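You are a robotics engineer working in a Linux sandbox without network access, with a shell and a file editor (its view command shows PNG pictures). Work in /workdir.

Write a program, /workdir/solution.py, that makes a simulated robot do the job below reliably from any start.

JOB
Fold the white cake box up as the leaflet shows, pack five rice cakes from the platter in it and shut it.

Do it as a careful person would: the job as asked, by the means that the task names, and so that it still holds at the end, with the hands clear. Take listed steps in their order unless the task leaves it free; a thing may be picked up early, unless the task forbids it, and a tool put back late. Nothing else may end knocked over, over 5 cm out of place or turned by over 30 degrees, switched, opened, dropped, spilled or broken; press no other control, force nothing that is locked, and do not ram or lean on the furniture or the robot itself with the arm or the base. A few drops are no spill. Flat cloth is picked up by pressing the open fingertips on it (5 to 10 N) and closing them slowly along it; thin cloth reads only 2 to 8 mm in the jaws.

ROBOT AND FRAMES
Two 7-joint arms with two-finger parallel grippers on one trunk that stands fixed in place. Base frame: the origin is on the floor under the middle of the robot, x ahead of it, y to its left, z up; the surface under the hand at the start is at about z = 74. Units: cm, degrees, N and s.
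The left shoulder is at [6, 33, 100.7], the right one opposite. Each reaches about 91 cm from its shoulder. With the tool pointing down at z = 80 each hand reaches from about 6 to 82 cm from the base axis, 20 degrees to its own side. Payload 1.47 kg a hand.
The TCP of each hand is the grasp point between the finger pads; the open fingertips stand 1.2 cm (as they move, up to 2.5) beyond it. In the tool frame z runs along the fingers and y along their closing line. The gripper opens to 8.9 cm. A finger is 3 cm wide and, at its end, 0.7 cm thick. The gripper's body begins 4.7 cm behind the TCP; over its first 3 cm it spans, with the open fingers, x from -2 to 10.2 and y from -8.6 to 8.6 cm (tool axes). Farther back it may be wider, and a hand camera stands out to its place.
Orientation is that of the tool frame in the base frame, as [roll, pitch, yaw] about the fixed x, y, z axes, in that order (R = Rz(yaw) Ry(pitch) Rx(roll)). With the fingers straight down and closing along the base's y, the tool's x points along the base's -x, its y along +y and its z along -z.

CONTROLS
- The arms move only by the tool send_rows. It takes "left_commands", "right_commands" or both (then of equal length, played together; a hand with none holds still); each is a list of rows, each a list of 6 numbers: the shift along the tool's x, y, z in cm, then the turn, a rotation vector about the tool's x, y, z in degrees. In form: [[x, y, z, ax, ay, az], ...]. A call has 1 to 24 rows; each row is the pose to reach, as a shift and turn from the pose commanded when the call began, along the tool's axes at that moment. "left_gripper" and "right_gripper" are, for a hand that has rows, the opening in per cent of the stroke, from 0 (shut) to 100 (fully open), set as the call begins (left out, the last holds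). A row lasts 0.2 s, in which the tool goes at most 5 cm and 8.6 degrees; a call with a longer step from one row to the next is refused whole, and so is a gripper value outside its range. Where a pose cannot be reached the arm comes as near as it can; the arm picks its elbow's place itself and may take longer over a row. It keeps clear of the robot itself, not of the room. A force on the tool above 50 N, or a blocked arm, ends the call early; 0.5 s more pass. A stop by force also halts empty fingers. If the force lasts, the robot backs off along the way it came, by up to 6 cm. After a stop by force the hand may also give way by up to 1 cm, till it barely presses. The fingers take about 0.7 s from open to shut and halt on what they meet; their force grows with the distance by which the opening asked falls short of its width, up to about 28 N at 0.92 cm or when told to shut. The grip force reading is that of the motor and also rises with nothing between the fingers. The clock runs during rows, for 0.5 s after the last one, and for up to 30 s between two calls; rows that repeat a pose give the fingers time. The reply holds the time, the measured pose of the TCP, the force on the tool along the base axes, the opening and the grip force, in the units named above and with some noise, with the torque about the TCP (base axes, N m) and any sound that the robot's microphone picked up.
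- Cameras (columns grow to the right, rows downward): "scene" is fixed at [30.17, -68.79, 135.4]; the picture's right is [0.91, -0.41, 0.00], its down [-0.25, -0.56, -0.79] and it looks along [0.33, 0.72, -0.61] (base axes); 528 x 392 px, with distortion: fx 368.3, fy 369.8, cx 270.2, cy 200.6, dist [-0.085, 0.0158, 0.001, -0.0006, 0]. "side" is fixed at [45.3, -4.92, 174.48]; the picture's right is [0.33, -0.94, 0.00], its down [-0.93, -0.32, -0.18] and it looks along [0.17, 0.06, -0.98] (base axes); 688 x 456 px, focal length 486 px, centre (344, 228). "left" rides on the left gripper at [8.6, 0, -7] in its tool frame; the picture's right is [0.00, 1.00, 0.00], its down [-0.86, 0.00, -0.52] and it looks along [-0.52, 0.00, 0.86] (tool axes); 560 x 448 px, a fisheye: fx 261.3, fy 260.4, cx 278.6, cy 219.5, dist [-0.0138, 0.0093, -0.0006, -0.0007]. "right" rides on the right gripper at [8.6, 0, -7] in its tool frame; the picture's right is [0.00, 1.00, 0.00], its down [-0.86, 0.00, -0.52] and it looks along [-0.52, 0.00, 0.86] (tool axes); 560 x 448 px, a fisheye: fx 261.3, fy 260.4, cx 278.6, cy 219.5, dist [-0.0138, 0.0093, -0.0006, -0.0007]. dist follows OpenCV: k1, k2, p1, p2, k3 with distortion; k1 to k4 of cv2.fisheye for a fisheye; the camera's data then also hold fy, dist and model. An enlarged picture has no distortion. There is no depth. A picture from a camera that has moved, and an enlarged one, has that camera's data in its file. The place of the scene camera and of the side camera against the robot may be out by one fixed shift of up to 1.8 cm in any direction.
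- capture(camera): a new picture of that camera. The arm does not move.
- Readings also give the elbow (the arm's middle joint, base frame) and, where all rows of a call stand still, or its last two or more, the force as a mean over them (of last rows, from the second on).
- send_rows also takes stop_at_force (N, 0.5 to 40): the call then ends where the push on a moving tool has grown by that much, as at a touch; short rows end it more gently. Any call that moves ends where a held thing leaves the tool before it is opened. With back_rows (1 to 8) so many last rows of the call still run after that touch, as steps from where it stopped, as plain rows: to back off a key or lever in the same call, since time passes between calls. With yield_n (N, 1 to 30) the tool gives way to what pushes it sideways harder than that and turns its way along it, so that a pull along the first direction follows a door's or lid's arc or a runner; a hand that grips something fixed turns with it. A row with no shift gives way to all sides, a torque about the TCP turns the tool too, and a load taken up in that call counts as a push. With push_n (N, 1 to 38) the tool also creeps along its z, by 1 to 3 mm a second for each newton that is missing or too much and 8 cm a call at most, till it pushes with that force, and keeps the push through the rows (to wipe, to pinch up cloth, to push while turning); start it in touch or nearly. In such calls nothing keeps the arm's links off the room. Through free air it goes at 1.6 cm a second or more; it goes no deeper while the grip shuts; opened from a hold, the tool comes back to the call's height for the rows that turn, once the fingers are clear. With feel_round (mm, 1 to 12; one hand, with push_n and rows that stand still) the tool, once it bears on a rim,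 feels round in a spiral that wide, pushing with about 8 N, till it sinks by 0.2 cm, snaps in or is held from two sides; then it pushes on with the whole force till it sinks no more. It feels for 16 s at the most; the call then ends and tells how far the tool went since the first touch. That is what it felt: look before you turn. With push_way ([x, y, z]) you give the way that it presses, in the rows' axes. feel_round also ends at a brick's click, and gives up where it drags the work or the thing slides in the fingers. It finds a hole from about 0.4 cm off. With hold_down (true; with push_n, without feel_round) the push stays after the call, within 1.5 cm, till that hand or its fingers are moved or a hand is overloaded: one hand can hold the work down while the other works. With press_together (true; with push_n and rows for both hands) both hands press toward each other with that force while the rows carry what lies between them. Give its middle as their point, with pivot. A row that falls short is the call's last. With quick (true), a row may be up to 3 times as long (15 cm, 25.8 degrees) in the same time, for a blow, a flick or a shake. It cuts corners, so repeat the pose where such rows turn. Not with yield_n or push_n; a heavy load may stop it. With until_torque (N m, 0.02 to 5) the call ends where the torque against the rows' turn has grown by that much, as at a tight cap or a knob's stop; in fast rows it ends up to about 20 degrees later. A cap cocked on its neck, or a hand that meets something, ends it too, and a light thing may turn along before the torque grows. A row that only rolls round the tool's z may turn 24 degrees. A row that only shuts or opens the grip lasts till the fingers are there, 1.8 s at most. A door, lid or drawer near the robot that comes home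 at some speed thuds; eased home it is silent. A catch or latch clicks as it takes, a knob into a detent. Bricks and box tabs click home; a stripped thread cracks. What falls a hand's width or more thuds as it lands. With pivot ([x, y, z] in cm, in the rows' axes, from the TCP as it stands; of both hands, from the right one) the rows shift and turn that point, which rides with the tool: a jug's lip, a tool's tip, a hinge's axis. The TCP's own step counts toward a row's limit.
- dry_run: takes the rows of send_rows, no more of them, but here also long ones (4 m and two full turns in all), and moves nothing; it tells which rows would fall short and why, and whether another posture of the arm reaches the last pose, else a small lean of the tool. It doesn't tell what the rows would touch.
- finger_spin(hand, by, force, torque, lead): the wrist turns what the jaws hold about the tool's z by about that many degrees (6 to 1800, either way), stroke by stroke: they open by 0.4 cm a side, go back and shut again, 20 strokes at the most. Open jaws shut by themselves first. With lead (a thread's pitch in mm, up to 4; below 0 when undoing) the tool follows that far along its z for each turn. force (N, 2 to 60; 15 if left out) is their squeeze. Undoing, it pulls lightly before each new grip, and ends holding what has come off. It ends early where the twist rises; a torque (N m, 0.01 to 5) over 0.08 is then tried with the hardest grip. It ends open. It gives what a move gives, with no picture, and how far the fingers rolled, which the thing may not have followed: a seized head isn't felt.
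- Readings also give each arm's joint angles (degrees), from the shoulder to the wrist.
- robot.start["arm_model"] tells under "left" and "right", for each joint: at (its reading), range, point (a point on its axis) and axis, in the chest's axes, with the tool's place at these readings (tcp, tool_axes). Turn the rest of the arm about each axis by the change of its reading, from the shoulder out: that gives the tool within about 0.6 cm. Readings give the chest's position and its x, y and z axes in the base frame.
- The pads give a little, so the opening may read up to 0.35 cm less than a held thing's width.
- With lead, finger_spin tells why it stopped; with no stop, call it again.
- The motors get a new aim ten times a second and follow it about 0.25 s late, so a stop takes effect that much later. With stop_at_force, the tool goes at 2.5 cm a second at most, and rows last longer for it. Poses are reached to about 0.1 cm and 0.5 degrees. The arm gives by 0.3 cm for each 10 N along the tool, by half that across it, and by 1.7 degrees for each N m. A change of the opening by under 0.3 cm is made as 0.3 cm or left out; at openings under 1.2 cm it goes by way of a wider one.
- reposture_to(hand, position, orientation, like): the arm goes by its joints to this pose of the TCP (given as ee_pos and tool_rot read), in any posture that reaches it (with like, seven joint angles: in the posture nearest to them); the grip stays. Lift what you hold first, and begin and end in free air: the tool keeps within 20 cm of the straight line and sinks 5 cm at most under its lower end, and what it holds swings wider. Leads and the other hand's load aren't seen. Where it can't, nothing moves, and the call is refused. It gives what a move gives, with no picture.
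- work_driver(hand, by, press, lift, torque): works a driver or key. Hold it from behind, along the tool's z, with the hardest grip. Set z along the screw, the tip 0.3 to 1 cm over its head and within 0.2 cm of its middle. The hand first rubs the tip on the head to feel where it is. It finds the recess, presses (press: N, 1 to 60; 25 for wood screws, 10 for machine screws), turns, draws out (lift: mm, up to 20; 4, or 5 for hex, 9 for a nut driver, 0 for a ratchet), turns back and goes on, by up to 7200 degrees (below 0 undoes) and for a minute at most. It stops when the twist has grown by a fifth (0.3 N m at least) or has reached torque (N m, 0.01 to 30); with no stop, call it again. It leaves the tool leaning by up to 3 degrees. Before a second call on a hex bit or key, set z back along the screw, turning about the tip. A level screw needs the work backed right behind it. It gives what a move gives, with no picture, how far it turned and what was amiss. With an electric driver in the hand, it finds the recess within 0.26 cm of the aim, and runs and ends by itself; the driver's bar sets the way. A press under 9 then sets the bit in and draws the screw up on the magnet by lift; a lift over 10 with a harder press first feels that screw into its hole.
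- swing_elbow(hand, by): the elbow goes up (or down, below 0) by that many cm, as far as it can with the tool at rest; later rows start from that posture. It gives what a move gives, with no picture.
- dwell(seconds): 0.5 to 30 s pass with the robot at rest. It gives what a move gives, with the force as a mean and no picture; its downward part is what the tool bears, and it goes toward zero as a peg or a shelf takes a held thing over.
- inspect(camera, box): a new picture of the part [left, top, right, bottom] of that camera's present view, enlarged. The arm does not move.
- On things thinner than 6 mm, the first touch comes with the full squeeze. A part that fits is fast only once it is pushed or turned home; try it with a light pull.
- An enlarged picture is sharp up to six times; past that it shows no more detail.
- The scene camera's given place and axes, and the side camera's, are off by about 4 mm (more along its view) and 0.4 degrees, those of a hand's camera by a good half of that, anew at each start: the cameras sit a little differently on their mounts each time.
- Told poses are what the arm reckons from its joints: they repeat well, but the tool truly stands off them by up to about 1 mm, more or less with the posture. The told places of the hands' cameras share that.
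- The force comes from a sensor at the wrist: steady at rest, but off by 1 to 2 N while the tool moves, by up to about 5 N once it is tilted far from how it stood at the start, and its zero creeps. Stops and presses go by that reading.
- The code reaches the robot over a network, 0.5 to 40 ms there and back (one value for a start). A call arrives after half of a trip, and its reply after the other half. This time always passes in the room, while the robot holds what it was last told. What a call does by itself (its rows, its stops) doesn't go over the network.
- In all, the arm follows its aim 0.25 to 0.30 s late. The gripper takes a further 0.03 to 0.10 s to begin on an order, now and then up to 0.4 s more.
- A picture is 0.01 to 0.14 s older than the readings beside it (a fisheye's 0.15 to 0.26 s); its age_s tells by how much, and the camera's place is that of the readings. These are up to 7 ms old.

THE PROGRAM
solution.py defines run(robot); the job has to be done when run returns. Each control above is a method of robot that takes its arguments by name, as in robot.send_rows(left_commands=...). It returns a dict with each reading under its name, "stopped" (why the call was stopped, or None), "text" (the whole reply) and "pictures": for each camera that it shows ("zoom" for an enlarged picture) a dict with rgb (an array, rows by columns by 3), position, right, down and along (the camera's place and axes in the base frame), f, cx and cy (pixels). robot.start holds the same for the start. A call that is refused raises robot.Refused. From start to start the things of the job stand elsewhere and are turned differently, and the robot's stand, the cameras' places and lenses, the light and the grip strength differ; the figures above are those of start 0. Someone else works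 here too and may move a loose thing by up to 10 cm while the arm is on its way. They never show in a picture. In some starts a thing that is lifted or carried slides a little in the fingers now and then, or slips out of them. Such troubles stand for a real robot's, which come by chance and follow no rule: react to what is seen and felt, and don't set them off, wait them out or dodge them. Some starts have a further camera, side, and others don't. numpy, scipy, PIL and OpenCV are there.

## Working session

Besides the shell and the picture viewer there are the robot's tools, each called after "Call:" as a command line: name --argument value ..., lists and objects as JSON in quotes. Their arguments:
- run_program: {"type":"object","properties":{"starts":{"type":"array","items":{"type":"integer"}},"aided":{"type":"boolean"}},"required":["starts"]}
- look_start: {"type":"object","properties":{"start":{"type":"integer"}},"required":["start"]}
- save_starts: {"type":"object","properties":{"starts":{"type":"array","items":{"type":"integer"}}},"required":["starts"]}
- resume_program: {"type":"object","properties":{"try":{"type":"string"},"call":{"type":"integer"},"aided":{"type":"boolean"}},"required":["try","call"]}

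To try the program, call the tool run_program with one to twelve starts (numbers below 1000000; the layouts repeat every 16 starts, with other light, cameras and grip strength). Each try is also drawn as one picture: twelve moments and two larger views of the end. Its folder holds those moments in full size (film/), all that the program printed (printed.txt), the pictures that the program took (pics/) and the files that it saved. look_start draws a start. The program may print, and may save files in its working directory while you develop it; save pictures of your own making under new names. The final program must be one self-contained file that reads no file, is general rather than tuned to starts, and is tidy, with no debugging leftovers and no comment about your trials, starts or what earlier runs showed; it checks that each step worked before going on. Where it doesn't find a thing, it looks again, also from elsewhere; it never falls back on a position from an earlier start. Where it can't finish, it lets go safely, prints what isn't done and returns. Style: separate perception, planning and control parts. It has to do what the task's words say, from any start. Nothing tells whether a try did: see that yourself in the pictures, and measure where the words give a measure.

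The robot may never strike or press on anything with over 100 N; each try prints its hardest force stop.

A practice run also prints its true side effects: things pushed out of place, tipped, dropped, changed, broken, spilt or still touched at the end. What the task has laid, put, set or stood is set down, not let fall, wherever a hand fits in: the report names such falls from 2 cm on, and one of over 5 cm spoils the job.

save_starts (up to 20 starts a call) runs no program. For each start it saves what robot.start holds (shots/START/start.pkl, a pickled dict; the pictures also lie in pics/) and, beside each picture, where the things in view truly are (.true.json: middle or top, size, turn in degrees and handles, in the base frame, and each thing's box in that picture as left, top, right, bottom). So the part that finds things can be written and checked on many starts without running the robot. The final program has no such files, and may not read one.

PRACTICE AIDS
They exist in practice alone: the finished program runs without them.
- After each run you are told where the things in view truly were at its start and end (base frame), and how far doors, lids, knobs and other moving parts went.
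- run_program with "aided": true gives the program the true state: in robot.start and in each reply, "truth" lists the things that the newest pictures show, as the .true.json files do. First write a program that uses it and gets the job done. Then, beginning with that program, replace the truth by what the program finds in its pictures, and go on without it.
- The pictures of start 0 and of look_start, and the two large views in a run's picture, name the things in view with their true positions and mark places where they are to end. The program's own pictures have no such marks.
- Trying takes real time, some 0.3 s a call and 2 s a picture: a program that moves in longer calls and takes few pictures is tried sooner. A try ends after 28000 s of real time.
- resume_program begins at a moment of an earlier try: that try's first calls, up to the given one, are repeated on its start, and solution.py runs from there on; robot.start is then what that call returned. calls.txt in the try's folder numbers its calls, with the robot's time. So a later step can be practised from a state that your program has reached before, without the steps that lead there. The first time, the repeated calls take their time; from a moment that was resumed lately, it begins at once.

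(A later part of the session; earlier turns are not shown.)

```bash
cd /workdir; cat src/30_planning.py
```

```text
# ======================================================================================
# Planning
#
# First the fingers' paths for each kind of fold, in the box frame; then the choice of
# hands, places and routes.
# ======================================================================================

HOVER = 7.0               # a hand waits this far back along its fingers
FOLDING_PLACE = vec(47, -12, 165)   # where both arms reach the walls well
CLOSING_PLACE = vec(47, -3, 165)    # and where they reach the lid well
OVERLOOK = {"left": Pose(vec(52, 22, 104), pointing_down(X)),
            "right": Pose(vec(52, -20, 104), pointing_down(X))}
LOOKOUT = {"left": Pose(vec(44, 24, 100), pointing_down(Y)),
           "right": Pose(vec(44, -42, 100), pointing_down(-Y))}


def hover(pose, distance=HOVER):
    return pose.shifted(-distance * pose.R[:, 2])


class EdgeFold:
    """Paths of a pad that lifts a flat panel by its edge and bends it over."""

    WIDE, NARROW, TILT = 6.0, 2.5, 4.5

    def __init__(self, name, width, flip):
        self.name, self.width = name, width
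        self.hinge, self.out = PANELS[name].hinge * (1, 1, 0), PANELS[name].out
        self.camera = flip * np.cross(self.out, Z)
        self.opening = self.WIDE
        self.start = self.pad(width + 0.8, 0.8)

    def pad(self, distance, height, opening=WIDE, tilt=TILT, side=1):
        R = pointing_down(self.camera, tilt, self.out)
        return pad_at(self.hinge + self.out * distance + Z * height, R, opening, side * self.out)

    def lifting(self, overtravel, top):
        arc = [(self.width * cos(a), self.width * sin(a) + 0.1) for a in np.arange(top, 2, -3)[::-1]]
        return [self.pad(d - overtravel, z) for d, z in [(self.width, 0.2), *arc]]

    def releasing(self):
        return [self.pad(self.width + 0.6, z) for z in (0.6 * self.width, 0.2)]

    def raising(self):
        path = [(0.77, 0.04), (0.71, 0.17), (0.6, 0.33), (0.46, 0.46), (0.25, 0.48), (0.1, 0.5)]
        return [self.pad(d * self.width, z * self.width) for d, z in path]

    def bending(self, angle):
        arm = self.width - 0.95
        return self.pad(arm * cos(angle) + CARD / 2 * sin(angle),
                        arm * sin(angle) + CARD / 2 * (1 - cos(angle)), self.NARROW)

    def keys(self):
        wide = [hover(self.start), self.start, *self.lifting(1.2, 44)[::7], self.raising()[-1]]
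        return [(wide, self.WIDE), ([self.bending(a) for a in (110, 150)], self.NARROW)]


class RollOver(EdgeFold):
    """Paths that stand the front wall up and roll the inner wall over the ears."""

    STRADDLE = 4.7

    def __init__(self, flip):
        super().__init__("front", WALL + WALL_TOP + INNER, flip)

    def curling(self):
        path = [(5.8, 5.8), (3.8, 6.8), (1.5, 7.3), (-1, 7.4)]
        return [self.pad(d, z, tilt=min(14, 8 + 3 * k)) for k, (d, z) in enumerate(path)]

    def letting_go(self):
        return [self.pad(d, z, tilt=14) for d, z in ((1.5, 7.4), (5, 7.6), (8, 9), (15, 9))]

    def straddling(self):
        path = [(11, 4), (7.2, 4.4), (5, 5.7), (3, 6.6), (1, 7.1), (-1, 7.1), (-3.2, 6.3)]
        return [self.pad(d, z, self.STRADDLE, 30, -1) for d, z in path]

    def rolling(self):
        """Poses and openings that keep one finger behind the wall and turn the inner wall down."""
        steps = []
        for angle, tilt in ((0, 30), (20, 22), (40, 12), (55, 5)):
            d = -WALL_TOP * sin(45 + angle / 2) - 3.4 * cos(angle) - CARD / 2 * sin(angle)
            z = WALL + CARD / 2 + WALL_TOP * cos(45 + angle / 2) - 3.4 * sin(angle) + CARD / 2 * cos(angle)
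            opening = (CARD / 2 - d) / cos(tilt)
            steps.append((self.pad(d, z, opening, tilt, -1), opening))
        return steps

    def pinch(self, height, opening):
        """Jaws over the double wall, with the outer finger on its outside."""
        return self.pad(CARD / 2, height, opening, 0)

    def on_rim(self, across, height):
        return tips_at(vec(across, FRONT_Y, RIM_Z + height), pointing_down(self.camera))

    def keys(self):
        wide = [hover(self.start), self.start, *self.curling()[1::2], self.letting_go()[-1]]
        return [(wide, self.WIDE), (self.straddling()[::2], self.STRADDLE), ([self.pinch(0.9, 3)], 3)]


class EarFold:
    """Paths of open jaws that sweep an ear in and press it over, against its side wall."""

    OPENING, PEAK = 4.2, 148

    def __init__(self, side, end, flip):
        self.side, self.end, self.R = side, end, pointing_down(flip * Y)
        self.opening = self.OPENING
        self.start = self.jaws(17.2, 12.3)
        self.pressing = 0.45 + EAR[end] * sin(self.PEAK)

    def jaws(self, across, along, opening=OPENING):
        return pad_at(vec(self.side * across, self.end * along, 2), self.R, opening, self.side * X)

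    def sweeping(self):
        return [self.jaws(10.1, 12.3), self.jaws(10.1, 8), self.jaws(8.85, 6.5), self.pressed(self.OPENING)]

    def pressed(self, opening):
        return self.jaws(8.85, 8.3 - 0.8 * EAR[self.end], opening)

    def keys(self):
        return [([hover(self.start), self.start, *self.sweeping(), hover(self.pressed(3))], self.OPENING)]


class FlapLift:
    """Paths of a hand that takes the lid by its flap and lifts it off the table."""

    def __init__(self, flip):
        self.R = pointing_down(flip * X)
        self.opening = 5.5
        self.start = tips_at(vec(0, FLAP_Y + 1, 1.6), self.R, self.opening)

    def raised(self, angle):
        grip = tips_at(vec(0, FLAP_Y, 1.6), self.R)
        return grip.turned(PANELS["flap"].hinge, X * (-10 - 0.6 * angle)).turned(PANELS["back"].hinge, X * angle)

    def keys(self):
        return [([hover(self.start), self.start], self.opening), ([self.raised(a) for a in (30, 55)], 0)]


class LidPush:
    """Paths of the hand behind the lid: one finger pushes the lid, the other backs the wall."""

    FORK, LEAN = 8.0, 50

    def __init__(self, flip):
        self.camera = flip * X
        self.opening = 0.0
        self.start = self.finger(FLAP_Y + 4, 3, self.LEAN, 0)

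    def finger(self, y, z, lean, opening):
        return pad_at(vec(0, y, z), pointing_down(self.camera, lean, Y), opening, -Y)

    def standing_up(self):
        arc = [(10, 19.5), (20, 19), (30, 19), (40, 19), (50, 19), (60, 19), (70, 18.5), (80, 17), (88, 15)]
        return [self.finger(END_Y + r * cos(a), r * sin(a), self.LEAN, 0) for a, r in arc]

    def lowering(self, slope):
        """The pose that holds the lid at that angle over the tray."""
        arm = np.interp(slope, [0, 15, 45, 60, 92], [7.7, 7.5, 7.1, 7.3, 10])
        ahead, up = arm * cos(slope) - CARD / 2 * sin(slope), arm * sin(slope) + CARD / 2 * (1 + cos(slope))
        lean = min(self.LEAN, bearing(vec(ahead + 0.2, up + 0.8)))
        return self.finger(END_Y - ahead, WALL + up, lean, self.FORK)

    def keys(self):
        return [([self.start, *self.standing_up()[::4]], 0), ([self.lowering(a) for a in (92, 45, 0)], self.FORK)]


class FlapTuck:
    """Paths of the hand before the box: it holds the tray down and tucks the flap in."""

    def __init__(self, flip):
        self.R = pointing_down(flip * X, 27, -Y)
        self.opening = 0.0
        self.start = lowest_at(vec(0, FRONT_Y, RIM_Z + 0.4), self.R)

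    def corner(self, y, z):
        """The pose that puts the fingertips' rear edge there."""
        return tips_at(vec(0, y, z) - self.R[:, 1] * np.sign(self.R[1, 1]) * FINGER_THICKNESS, self.R)

    def aside(self):
        return [self.corner(FRONT_Y + 0.3, RIM_Z + 1.7), self.corner(FRONT_Y - 6, RIM_Z + 2.5)]

    def tucking(self, slope, angle):
        """The pose that holds the flap folded by `angle` when the lid has that slope."""
        way = slope - angle
        return self.corner(END_Y - LID * cos(slope) - 2.3 * cos(way) + CARD / 2 * sin(way),
                           WALL + CARD / 2 + LID * sin(slope) + 2.3 * sin(way) + CARD / 2 * cos(way))

    def above_flap(self, slope):
        return [self.corner(FRONT_Y - 6, 13.5), self.tucking(slope, 25).shifted(Z * 2)]

    def keys(self):
        return [([hover(self.start), self.start, *self.aside(), *self.above_flap(22)], 0)]


class Pinch:
    """Jaws that take a standing wall, to slide the box by it."""

    def __init__(self, name, flip):
        out = PANELS[name].out
        wall = vec(0, FRONT_Y, 2.2) if name == "front" else vec(*PANELS[name].hinge[:2], 2.0)
        self.R = pointing_down(flip * np.cross(out, Z))
        self.opening = 4.0
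        self.start = tips_at(wall + 0.3 * out * (name != "front"), self.R, self.opening)
        self.grip = tips_at(wall, self.R)

    def keys(self):
        return [([hover(self.start), self.start], self.opening)]


class Team(NamedTuple):
    """One hand works while the other holds the box down."""
    hand: str
    task: object
    hold: Pose
    margin: float


class Planner:
    """Chooses hands, poses and routes that keep the arms in reach and clear."""

    def __init__(self, site):
        self.site = site

    @staticmethod
    def box_spheres(box):
        """Small spheres over those parts of the box that stand up from the table."""
        points = [vec(0, 0, -100)[None]]
        for name in PANELS:
            corners = box.corners(name)
            middle = corners.mean(0)
            for size in (1, 0.75, 0.5, 0.25) if name == "lid" else (1,):
                points.append(along_polygon(middle + size * (corners - middle), 1.2))
        points = np.vstack(points)
        points = box.to_base(points[abs(points[:, 2]) > 0.8])
        return np.column_stack([points, np.full(len(points), CARD / 2)])

    def margin(self, postures):
        """For each pose, how far it stays from the arm's limits and the things on the table."""
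        return np.minimum(postures.ease, 2 * self.site.headroom(postures))

    def sweep(self, hand, task, box):
        """The least margin of a hand over a task's key poses, and the room that it takes."""
        postures = [Postures(hand, [box.pose(pose) for pose in poses], opening) for poses, opening in task.keys()]
        margin = min(min(self.margin(each).min(), 4) - 0.002 * abs(each.roll).max() for each in postures)
        return margin, np.vstack([each.spheres for each in postures])

    def choose_hand(self, box, tasks, hands=HANDS):
        return max(itertools.product(hands, tasks), key=lambda option: self.sweep(*option, box)[0])

    def choose_pair(self, box, rear_tasks, front_tasks):
        """A hand for the lid with its task, and the other hand's task at the front wall."""
        def margin(option):
            hand, rear, front = option
            return min(self.sweep(hand, rear, box)[0], self.sweep(OTHER[hand], front, box)[0])
        return max(itertools.product(HANDS, rear_tasks, front_tasks), key=margin)

    def choose_team(self, box, tasks, spot):
        """The best team for one of some tasks, with the other hand pressing on a spot."""
        stances = [(lean, pointing_down(heading(camera), lean, heading(towards)))
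                   for lean in (0, 14, 27) for towards in range(0, 360, 45 if lean else 360)
                   for camera in range(0, 360, 30)]
        holds = [lowest_at(vec(*spot, CARD + 0.4), R) for _, R in stances]
        awkward = 0.02 * np.array([lean for lean, _ in stances])
        walls, best = self.box_spheres(box), None
        for hand in HANDS:
            down, up = (Postures(OTHER[hand], [box.pose(hover(hold, back)) for hold in holds]) for back in (0, HOVER))
            own = np.min([self.margin(down), self.margin(up), 2 * down.gap_to(walls) + 1], 0)
            for task in tasks:
                margin, room = self.sweep(hand, task, box)
                if best and margin < best.margin:
                    continue
                score = np.minimum(np.min([own, down.gap_to(room), up.gap_to(room) + 0.5], 0), margin)
                score = score - awkward - 0.002 * abs(down.roll)
                if not best or score.max() > best.margin:
                    best = Team(hand, task, holds[np.argmax(score)], score.max())
        return best

    def viewpoint(self, box, point, hands=HANDS):
        """A hand, and the pose from which its camera looks down on a point."""
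        poses = [Pose(point + Z * 21 - heading(a) * 3, pointing_down(heading(a), lean, -heading(a)))
                 for lean in (0, 15, -15) for a in range(0, 360, 15)]
        upright = np.array([-pose.R[2, 2] for pose in poses])
        scores = {}
        for hand in hands:
            postures = Postures(hand, poses, 6.5)
            margin = np.minimum(self.margin(postures), postures.gap_to(self.box_spheres(box)))
            scores[hand] = np.minimum(margin, 4) + 30 * upright - 0.003 * abs(postures.roll) - 0.02 * postures.stretch
        hand = max(scores, key=lambda hand: scores[hand].max())
        return hand, poses[np.argmax(scores[hand])]

    def work_place(self, box, wanted):
        """The free place nearest to the wanted one, with the whole box on the table."""
        outline = box.at([0, 0, wanted[2]]).to_base(box.edge_points(2.0))
        shifts = np.array(list(itertools.product(np.arange(-6, 6.1, 0.5), np.arange(-16, 10.1, 0.5), [0])))
        points = outline + (shifts + wanted * (1, 1, 0))[:, None]
        lack = np.maximum(3.5 - self.site.read(self.site.room, points).min(1), 0)
        lack += np.maximum(2.5 - self.site.read(self.site.support, points).min(1), 0)
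        return wanted + shifts[np.argmin(norm(shifts) + 5 * lack)]

    def slide(self, box, goal, pinches):
        """A hand, its pinch and the places through which it slides the box to a goal."""
        goal = vec(*goal[:2], box.place[2] + wrap(goal[2] - box.place[2]))
        outline, travel = box.edge_points(1.5), goal - box.place
        ways = []
        for dx, dy, share in itertools.product(range(-12, 13, 4), range(-16, 17, 4), (0.1, 0.5, 0.9)):
            via = box.place + travel * (0.5, 0.5, share) + (dx, dy, 0)
            places = np.vstack([np.linspace(box.place, via, 12), np.linspace(via, goal, 12)[1:]])
            points = np.array([box.at(place).to_base(outline) for place in places])
            room = np.minimum(self.site.read(self.site.room, points), points[..., 0] - 13).min(1)
            length = norm(np.diff(places[:, :2], axis=0)).sum() + 10 * abs(share - 0.5)
            ways.append((0.05 * length + np.sum(np.maximum(2.5 - room, 0) ** 2), places))
        best = None
        for (cost, places), hand, pinch in itertools.product(sorted(ways, key=lambda way: way[0])[:25], HANDS, pinches):
            postures = Postures(hand, [box.at(place).pose(pinch.grip) for place in places])
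            margin = min(self.margin(postures).min(), self.sweep(hand, pinch, box)[0])
            cost += 5 * max(2 - margin, 0) ** 2 + 1000 * (abs(np.diff(postures.roll)).max() > 90)
            if not best or cost < best[0]:
                best = cost, hand, pinch, places
        return best[1:]

    @staticmethod
    def crossing(hand, start, goal, roll):
        """Poses between two poses that roll the wrist, now at `roll`, the way it can go."""
        def outward(p, tilt):
            return bearing(p - SHOULDER[hand] + 22 * rotation(tilt)[:, 2])

        def split(pose):
            axis = np.cross(-Z, pose.R[:, 2])
            tilt = axis / max(norm(axis), 1e-9) * np.degrees(np.arccos(np.clip(-pose.R[2, 2], -1, 1)))
            return tilt, wrap(bearing(rotation(-tilt) @ pose.R[:, 0]) - outward(pose.p, tilt))

        (tilt0, roll0), (tilt1, roll1) = split(start), split(goal)
        roll0 += 360 * round((roll - roll0) / 360)
        count = int(max(abs(roll1 - roll0) / 7, norm(goal.p - start.p) / 3, norm(tilt1 - tilt0) / 4)) + 1
        poses = []
        for share in np.arange(1, count + 1) / count:
            p, tilt = start.p + share * (goal.p - start.p), tilt0 + share * (tilt1 - tilt0)
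            camera = heading(outward(p, tilt) + roll0 + share * (roll1 - roll0))
            poses.append(Pose(p, rotation(tilt) @ pointing_down(camera)))
        return poses

    def route(self, hand, start, goal, roll, opening, other, walls):
        """The cost, the least gap and the poses of the best way up, over and down to a goal."""
        options = []
        for height in (0, 12, 16, 21, 27, 33):
            up, over = (pose.shifted(Z * max(0, self.site.table + height - pose.p[2])) for pose in (start, goal))
            poses = [start.shifted(rise) for rise in np.linspace(0, up.p - start.p, 4)[1:] if rise[2] > 0]
            poses += self.crossing(hand, up, over, roll)
            poses += [goal.shifted(rise) for rise in np.linspace(over.p - goal.p, 0, 4)[1:] if over.p[2] > goal.p[2]]
            postures = Postures(hand, poses, opening)
            gaps = np.min([postures.gap_to(other), postures.gap_to(walls), self.site.headroom(postures)], 0)
            reach = (64.5 - postures.stretch).min()
            cost = np.sum(np.maximum(2 - gaps, 0) ** 2) + 10 * max(1 - reach, 0) ** 2 + 0.03 * len(poses)
            options.append((cost, gaps.min(), poses))
        return min(options, key=lambda option: option[0])

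    def routes(self, box, poses, rolls, openings, goals):
        """Legs (hand, poses) that bring the hands to their goals, one hand at a time."""
        direct = [list(order) for order in itertools.permutations(goals.items())]
        detours = [[(hand, LOOKOUT[hand])] + order for hand in HANDS for order in direct if order[0][0] != hand]
        walls, best = self.box_spheres(box), None
        for order in direct + detours:
            now, rolled, legs, total, least = dict(poses), dict(rolls), [], 0, np.inf
            for hand, goal in order:
                other = Postures(OTHER[hand], [now[OTHER[hand]]], openings[OTHER[hand]]).spheres
                cost, gap, way = self.route(hand, now[hand], goal, rolled[hand], openings[hand], other, walls)
                now[hand], rolled[hand] = goal, 0
                legs, total, least = legs + [(hand, way)], total + cost + 1, min(least, gap)
            if not best or total < best[0]:
                best = total, least, legs
        return best[1:]

    @staticmethod
    def cake_grip(cake, R):
        return tips_at(cake + Z * (0.7 + FINGER_WIDTH / 4 * abs(R[2, 0])), R, CAKE_WIDTH)

    @staticmethod
    def cake_room(pose, opening, others):
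        """How far the fingers of a grip stay from the other cakes."""
        if not len(others):
            return np.inf
        tips = [pose.p + pose.R @ (x, y * (opening / 2 + FINGER_THICKNESS), 2) for x in (-1.5, 0, 1.5) for y in (-1, 1)]
        return cdist(np.array(tips)[:, :2], np.array(others)[:, :2]).min() - CAKE_WIDTH / 2

    def cake_place(self, box, packed):
        """A free place on the box's floor: one of the neat ones if possible."""
        spare = list(itertools.product(np.arange(-5, 5.1, 0.5), np.arange(-3.4, 4.4, 0.5)))

        def room(place):
            point = box.to_base(vec(*place, CARD))
            fingers = self.cake_room(self.cake_grip(point, box.axes @ pointing_down(X)), 5, packed)
            return min([fingers + 0.3] + [norm((point - cake)[:2]) - CAKE_WIDTH for cake in packed])

        return next((place for place in CAKE_PLACES if room(place) > 0.2), None) or max(spare, key=room)

    def cake_stances(self, box, hand, cake, others, headings):
        """Grips of a hand on a cake, each with its margin and its wrist's roll."""
        stances = list(itertools.product((0, 15, -15, 30, -30), headings))
        poses = [self.cake_grip(cake, pointing_down(heading(a), lean, heading(a))) for lean, a in stances]
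        down, up = (Postures(hand, [hover(pose, back) for pose in poses], 6.5) for back in (0, HOVER))
        room = [3 * self.cake_room(pose, 6.5, others) + 2 for pose in poses]
        clear = 2 * np.minimum(self.site.headroom(down, PLATTER_HEIGHT + CAKE_HEIGHT), down.gap_to(self.box_spheres(box)))
        margins = np.minimum(np.min([down.ease, up.ease, room, clear + 1], 0), 3)
        return poses, margins - 0.05 * abs(np.array(stances)[:, 0]), down.roll

    def choose_grip(self, box, cake, others):
        """The hand and the grip with which a cake is best taken."""
        best = None
        for hand in HANDS:
            poses, margins, rolls = self.cake_stances(box, hand, cake, others, range(0, 360, 15))
            scores = margins - 0.004 * abs(rolls) + 0.2 * (hand == "left")
            if not best or scores.max() > best[0]:
                best = scores.max(), hand, poses[np.argmax(scores)]
        return best[1:]

    def choose_release(self, box, hand, place, roll):
        """The hand's pose, in the box frame, that sets a cake down at a place."""
        point = box.to_base(vec(*place, CARD))
        poses, margins, rolls = self.cake_stances(box, hand, point, [], box.place[2] + vec(0, 180))
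        best = poses[np.argmax(margins - 0.004 * abs(rolls - roll))]
        return Pose(box.to_box(best.p), box.axes.T @ best.R)

    def carrying(self, hand, box, start, goal, roll):
        """Poses that carry a cake to above its place, as low as the way allows."""
        def at_height(pose, height):
            return pose.shifted(Z * (goal.p[2] - CARD + height - pose.p[2]))

        poses = []
        for pose in [start, *self.crossing(hand, start, goal, roll)]:
            near = np.all(abs(box.to_box(pose.p)[:2]) < vec(SIDE_X, END_Y) + 9)
            poses.append(at_height(pose, 1.1 + (RIM_Z if near else PLATTER_HEIGHT + CAKE_HEIGHT)))
        return poses
```

```bash
cd /workdir; cat src/40_arms.py; sed -n 1,230p src/50_job.py
```

```text
# ======================================================================================
# Control of the arms
# ======================================================================================

MAX_ROWS = 24
LEAST_SQUEEZE = 0.8       # grip force that shows a cake between the fingers


class Arms:
    """Sends the hands along paths of poses and keeps the robot's latest readings."""

    def __init__(self, robot):
        self.robot, self.readings = robot, dict(robot.start)
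        self.aim = {hand: self.pose(hand) for hand in HANDS}
        self.clicks = 0
        self.holder = None    # the hand that holds the box down
        self.carrier = None   # the hand that holds a cake

    def call(self, control, **arguments):
        try:
            reply = getattr(self.robot, control)(**arguments)
        except self.robot.Refused as refusal:
            raise Setback(f"{control} was refused: {refusal}") from refusal
        self.readings.update(reply)
        self.clicks += sum(line.count("click") for line in reply["text"].splitlines() if "heard" in line)
        return reply

    def pose(self, hand):
        turn = Rotation.from_euler("xyz", self.readings[f"{hand}_tool_rot"], degrees=True)
        return Pose(vec(*self.readings[f"{hand}_ee_pos"]), turn.as_matrix())

    def force(self, hand):
        return vec(*self.readings[f"{hand}_wrist_force"])

    def opening(self, hand):
        return self.readings[f"{hand}_gripper_width"]

    def squeeze(self, hand):
        return self.readings[f"{hand}_grasp_force"]

    def roll(self, hand):
        return self.readings[f"{hand}_joint angles"][6] * (1 if hand == "left" else -1)

    def posture(self, hand):
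        return Postures(hand, [self.pose(hand)], self.opening(hand))

    def spheres(self):
        return np.vstack([self.posture(hand).spheres[0] for hand in HANDS])

    def rows(self, paths, step, turn):
        """Paths of equal length cut into rows, each with a pose for every moving hand."""
        rows, last = [], self.aim
        for poses in zip(*paths.values()):
            goal = dict(zip(paths, poses))
            shifts = {hand: goal[hand].p - last[hand].p for hand in paths}
            turns = {hand: rotation_vector(goal[hand].R @ last[hand].R.T) for hand in paths}
            count = 1 + int(max(max(norm(shifts[hand]) / step, norm(turns[hand]) / turn) for hand in paths))
            for share in np.arange(1, count + 1) / count:
                rows.append({hand: Pose(last[hand].p + share * shifts[hand],
                                        rotation(share * turns[hand]) @ last[hand].R) for hand in paths})
            last = goal
        return rows

    def send(self, rows, openings, options):
        arguments = {f"{hand}_gripper": float(np.clip(100 * width / STROKE, 0, 100)) for hand, width in openings.items()}
        for hand in rows[0]:
            p, R = self.aim[hand]
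            arguments[f"{hand}_commands"] = [
                [*((row[hand].p - p) @ R).tolist(), *rotation_vector(R.T @ row[hand].R).tolist()] for row in rows]
        return self.call("send_rows", **arguments, **options)

    def move(self, paths, step=3.0, turn=7.0, openings=None, **options):
        """Play the hands' paths together.  Gives False if a touch ended them early."""
        rows, openings, restarts = self.rows(paths, step, turn), openings or {}, 0
        while rows:
            batch, rows = rows[:MAX_ROWS], rows[MAX_ROWS:]
            reply = self.send(batch, openings, options)
            stopped, short = reply["stopped"], "out of reach" in reply["text"]
            self.aim.update({hand: self.pose(hand) for hand in paths} if stopped or short else batch[-1])
            if stopped and "left the tool" in stopped and restarts < 4:
                if self.carrier in paths and self.squeeze(self.carrier) < LEAST_SQUEEZE:
                    raise Setback("the cake slipped")
                done = int(re.search(r"row (\d+)|$", stopped).group(1) or 1) - 1
                rows, restarts = batch[min(done, len(batch) - 1):] + rows, restarts + 1
            elif stopped and "as much as was asked" in stopped:
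                return False
            elif stopped:
                raise Setback(stopped)
            elif short and any(self.misses(hand, batch[-1][hand]) for hand in paths):
                raise Setback("a pose is out of reach")
            else:
                openings = {}
            if rows and (stopped or short):
                rows = self.rows({hand: [row[hand] for row in rows] for hand in paths}, step + 0.1, turn + 0.1)
        return True

    def misses(self, hand, goal):
        pose = self.pose(hand)
        return norm(pose.p - goal.p) > 1.0 or norm(rotation_vector(pose.R @ goal.R.T)) > 4

    def grip(self, hand, opening):
        self.move({hand: [self.aim[hand]] * 3}, openings={hand: opening})

    def travel(self, hand, poses, opening=None):
        """Go through free air with the elbow up, and come to rest."""
        elbow, wanted = vec(*self.readings[f"{hand}_elbow"]), self.posture(hand).elbow[0]
        if norm(wanted - elbow) > 2.5 and wanted[2] - elbow[2] > 0.3:
            self.call("swing_elbow", hand=hand, by=float(max(1.0, wanted[2] - elbow[2])))
            self.aim[hand] = self.pose(hand)
        self.move({hand: poses + poses[-1:]}, 4.0, 8.3, {} if opening is None else {hand: opening})
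        self.aim[hand] = self.pose(hand)

    def press(self, hand, force):
        """Press straight down, and keep pressing until this hand is moved again."""
        pose, free, self.holder = self.aim[hand], self.force(hand), hand
        for _ in range(2):
            self.move({hand: [self.aim[hand]] * 5}, push_n=force, hold_down=True, push_way=(-Z @ pose.R).tolist())
            if pose.p[2] - self.pose(hand).p[2] > 1.6:
                break
            if (self.force(hand) - free)[2] > 0.6 * force:
                return
        raise Setback("the holding finger finds nothing to press on")

    def withdraw(self, hand, distance=HOVER):
        """Rise a little, then draw back along the fingers."""
        risen = self.aim[hand].shifted(Z * 1.5)
        self.holder = None if hand == self.holder else self.holder
        self.move({hand: [risen] + [hover(risen, distance - 1.5)] * 2})
        self.aim[hand] = self.pose(hand)

    def wait(self, seconds):
        self.call("dwell", seconds=seconds)
# ======================================================================================
# Control of the job
# ======================================================================================

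CREASE_TIME = 9           # seconds for which a crease is held bent, so that it sets
CAKE_SQUEEZE = 2.8        # enough to carry a cake, and far from denting it
WALL_CLEARANCE = 3.1      # a packed cake's middle keeps this far from where wings and flap go in
TRIES = 6


class Bench:
    """What is known of the box and the table, and the looks and moves that all steps share."""

    def __init__(self, robot):
        self.arms = Arms(robot)
        self.mounts = dict.fromkeys(HANDS, np.zeros(6))
        self.box = self.planner = None
        self.views = []       # the latest ones
        self.unsure = set()   # creases that were worked on and aren't measured yet

    # ---- looking

    def view(self, hand):
        picture = self.arms.call("capture", camera=hand)["pictures"][hand]
        return View(hand, picture, self.arms.spheres(), self.mounts[hand])

    def survey(self):
        """Find the flat blank and the platter, and calibrate the cameras on the blank."""
        views = []
        for poses in (OVERLOOK, LOOKOUT):
            for hand in reversed(HANDS):
                self.arms.travel(hand, Planner.crossing(hand, self.arms.aim[hand], poses[hand], self.arms.roll(hand)))
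            views += [self.view(hand) for hand in HANDS]
        rough = search_box(views, Box((50, -10, 0), NOMINAL_TABLE), range(0, 360, 3), 50)
        box, mounts = calibrate(views, settle_box(views, rough, ()).box)
        if not fit_box(views, box).good:
            raise Setback("the blank isn't seen alike from all sides")
        self.planner = Planner(Site(views, box))
        self.box, self.mounts = box, mounts

    def locate(self):
        """Find the box and the platter anew; gives how far they have moved."""
        self.views = [self.view(hand) for hand in HANDS]
        fit = track_box(self.views, self.box, self.unsure)
        if not fit.good:
            raise Setback("the box isn't seen")
        moved, self.box = fit.box.distance_to(self.box), fit.box
        return max(moved, self.planner.site.track_platter(self.views, self.box) / 2)

    def confirm(self):
        if self.locate() > 1.5:
            raise Setback("something has moved")

    def look_at(self, point, hands=HANDS):
        hand, pose = self.planner.viewpoint(self.box, point, hands)
        self.go_to({hand: pose, OTHER[hand]: LOOKOUT[OTHER[hand]]})
        return hand

    def inspect(self):
        """Locate the box and measure the creases that were worked on, from elsewhere if need be."""
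        for move in (lambda: None, partial(self.go_to, OVERLOOK), lambda: self.look_at(self.box.origin)):
            move()
            try:
                self.locate()
            except Setback:
                continue
            for crease in list(self.unsure):
                state, clearness = likeliest_fold(self.views, self.box, fold_states(crease))
                if clearness > 8:
                    self.box = self.box.folded(state)
                    self.unsure.remove(crease)
            if not self.unsure:
                return
        raise Setback("the state of the box isn't seen")

    # ---- moving

    def go_to(self, goals, openings=None):
        """Bring hands through free air to poses in the base frame; one that carries a cake stays."""
        arms, openings = self.arms, openings or {}
        widths = {hand: max(arms.opening(hand), openings.get(hand, 0)) for hand in HANDS}
        goals = {hand: goal for hand, goal in goals.items()
                 if hand != arms.carrier and (hand in openings or arms.misses(hand, goal))}
        if goals:
            gap, legs = self.planner.routes(self.box, arms.aim, {hand: arms.roll(hand) for hand in HANDS}, widths, goals)
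            for hand, poses in legs:
                arms.travel(hand, poses, openings.get(hand))

    def approach(self, starts, openings):
        """Hover over poses in the box frame, any other hand out of the way, and look again."""
        self.go_to({**LOOKOUT, **{hand: self.box.pose(hover(pose)) for hand, pose in starts.items()}}, openings)
        self.confirm()

    def follow(self, hand, poses, step, opening=None, **options):
        """Move a hand through poses in the box frame."""
        openings = {} if opening is None else {hand: opening}
        return self.arms.move({hand: [self.box.pose(pose) for pose in poses]}, step, openings=openings, **options)

    def feel(self, hand, poses, limit=12, step=0.5):
        """The same, slowly, on a way that should be free."""
        if not self.follow(hand, poses, step, stop_at_force=limit):
            raise Setback("a finger met something on its way")

    def descend(self, hand, pose):
        self.follow(hand, [hover(pose)], 3)
        self.feel(hand, [pose])

    def engage(self, team, force):
        """Hold the box down with one hand and bring the other to the start of its task."""
        helper = OTHER[team.hand]
        self.approach({team.hand: team.task.start, helper: team.hold}, {team.hand: team.task.opening, helper: 0})
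        self.descend(helper, team.hold)
        self.arms.press(helper, force)
        self.confirm()
        self.descend(team.hand, team.task.start)

    def expect(self, crease, angles):
        """Note that a crease is being worked on, and how it should come to stand."""
        self.unsure.add(crease)
        self.box = self.box.folded(angles)

    def disengage(self, hand):
        """Take the working hand away, then the one that holds the box, and see what came of it."""
        self.arms.withdraw(hand)
        if self.arms.holder:
            self.arms.withdraw(self.arms.holder)
        self.inspect()

    def release(self):
        """Let go of the box wherever the hands are, and draw them back from it."""
        arms = self.arms
        for hand in sorted(HANDS, key=lambda hand: hand == arms.holder):
            if hand != arms.carrier:
                if hand != arms.holder and arms.opening(hand) < 3:
                    arms.grip(hand, 3)
                if arms.pose(hand).p[2] < self.box.table + 10 or hand == arms.holder:
                    arms.withdraw(hand, 8)

    def bring_to(self, wanted):
        """Slide the box, by a wall that stands, to where the next step is in reach."""
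        for _ in range(TRIES):
            goal = self.planner.work_place(self.box, wanted)
            if self.box.distance_to(self.box.at(goal)) < 3.5:
                return
            walls = [name for name in (("side", 1), ("side", -1), "front") if self.box.angles[name] > 70]
            pinches = [Pinch(name, flip) for name in walls for flip in (1, -1)]
            hand, pinch, places = self.planner.slide(self.box, goal, pinches)
            self.approach({hand: pinch.start}, {hand: pinch.opening})
            self.descend(hand, pinch.start)
            self.follow(hand, [pinch.grip] * 3, 1, opening=0)
            if self.arms.opening(hand) < CARD / 2:
                raise Setback("the wall isn't between the fingers")
            self.arms.move({hand: [self.box.at(place).pose(pinch.grip) for place in places]}, 1.5, 4)
            self.box = self.box.at(places[-1])
            self.arms.grip(hand, pinch.opening)
            self.disengage(hand)
        raise Setback("the box doesn't stay where it is put")


class Job(Bench):
    """The steps of the job.  Each goes on from the state that the box is found in."""

    def __init__(self, robot):
        super().__init__(robot)
        self.packed = []      # the cakes that were last seen to lie well in the box, in its frame

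    def stands(self, crease, least):
        return crease not in self.unsure and self.box.angles[crease] >= least

    # ---- folding

    def lift_edge(self, hand, fold, push, top):
        """Seat a fingertip on the table, press its pad against a panel's edge and lift the edge."""
        free, out = self.arms.force(hand), self.box.axes @ fold.out
        for height in np.arange(-0.1, -0.65, -0.1):
            self.follow(hand, [fold.pad(fold.width + 0.7, height)], 0.3)
            if (self.arms.force(hand) - free)[2] > 2:
                break
        overtravel, lack = 1.2, 0
        for _ in range(3):
            overtravel += min(0.8, lack / 10)
            self.follow(hand, [fold.pad(fold.width - overtravel, height)], 0.4)
            lack = push - (self.arms.force(hand) - free) @ out
            if lack < 2:
                break
        give = (self.arms.pose(hand).p - self.arms.aim[hand].p) @ out + (self.arms.opening(hand) - fold.WIDE) / 2
        self.follow(hand, fold.lifting(overtravel, top), 0.45)
        if (self.arms.force(hand) - free) @ out < 1.5:
            raise Setback("the edge slipped off the finger")
        if lack < push / 2:
            self.box = self.box.at(self.box.place + 0.75 * (give - overtravel) * out)

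    def fold_by_edge(self, team, peak, rest):
        hand, fold = team.hand, team.task
        flat = self.box.angles[fold.name] < 14
        self.engage(team, 30)
        self.unsure.add(fold.name)
        if flat:
            self.lift_edge(hand, fold, 15, 44)
            self.follow(hand, fold.releasing(), 0.8)
        self.follow(hand, fold.raising(), 0.45)
        self.expect(fold.name, {fold.name: rest})
        self.follow(hand, [fold.bending(angle) for angle in np.linspace(80, peak, 10)], 0.5, fold.NARROW)
        self.arms.wait(CREASE_TIME)
        self.follow(hand, [fold.bending(angle) for angle in np.linspace(peak, rest - 20, 6)], 1)
        self.disengage(hand)

    def edge_team(self, name, width, spot):
        return self.planner.choose_team(self.box, [EdgeFold(name, width, flip) for flip in (1, -1)], spot)

    def sides_up(self):
        return [side for side in (1, -1) if self.stands(("side", side), 76)]

    def fold_side(self):
        if self.sides_up():
            self.bring_to(FOLDING_PLACE)
        teams = [self.edge_team(("side", side), WALL, (-5 * side, 0)) for side in (1, -1) if side not in self.sides_up()]
        self.fold_by_edge(max(teams, key=lambda team: team.margin), 152, 84)

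    def fold_ear(self, side, end):
        self.bring_to(FOLDING_PLACE)
        team = self.planner.choose_team(self.box, [EarFold(side, end, flip) for flip in (1, -1)], (0, -5.5 * end))
        hand, fold, name = team.hand, team.task, ("ear", side, end)
        self.engage(team, 20)
        self.expect(name, {name: 87})
        self.follow(hand, fold.sweeping(), 0.9)
        self.follow(hand, [fold.pressed(fold.pressing)] * 2, 0.9, fold.pressing)
        self.arms.wait(CREASE_TIME)
        self.disengage(hand)
```

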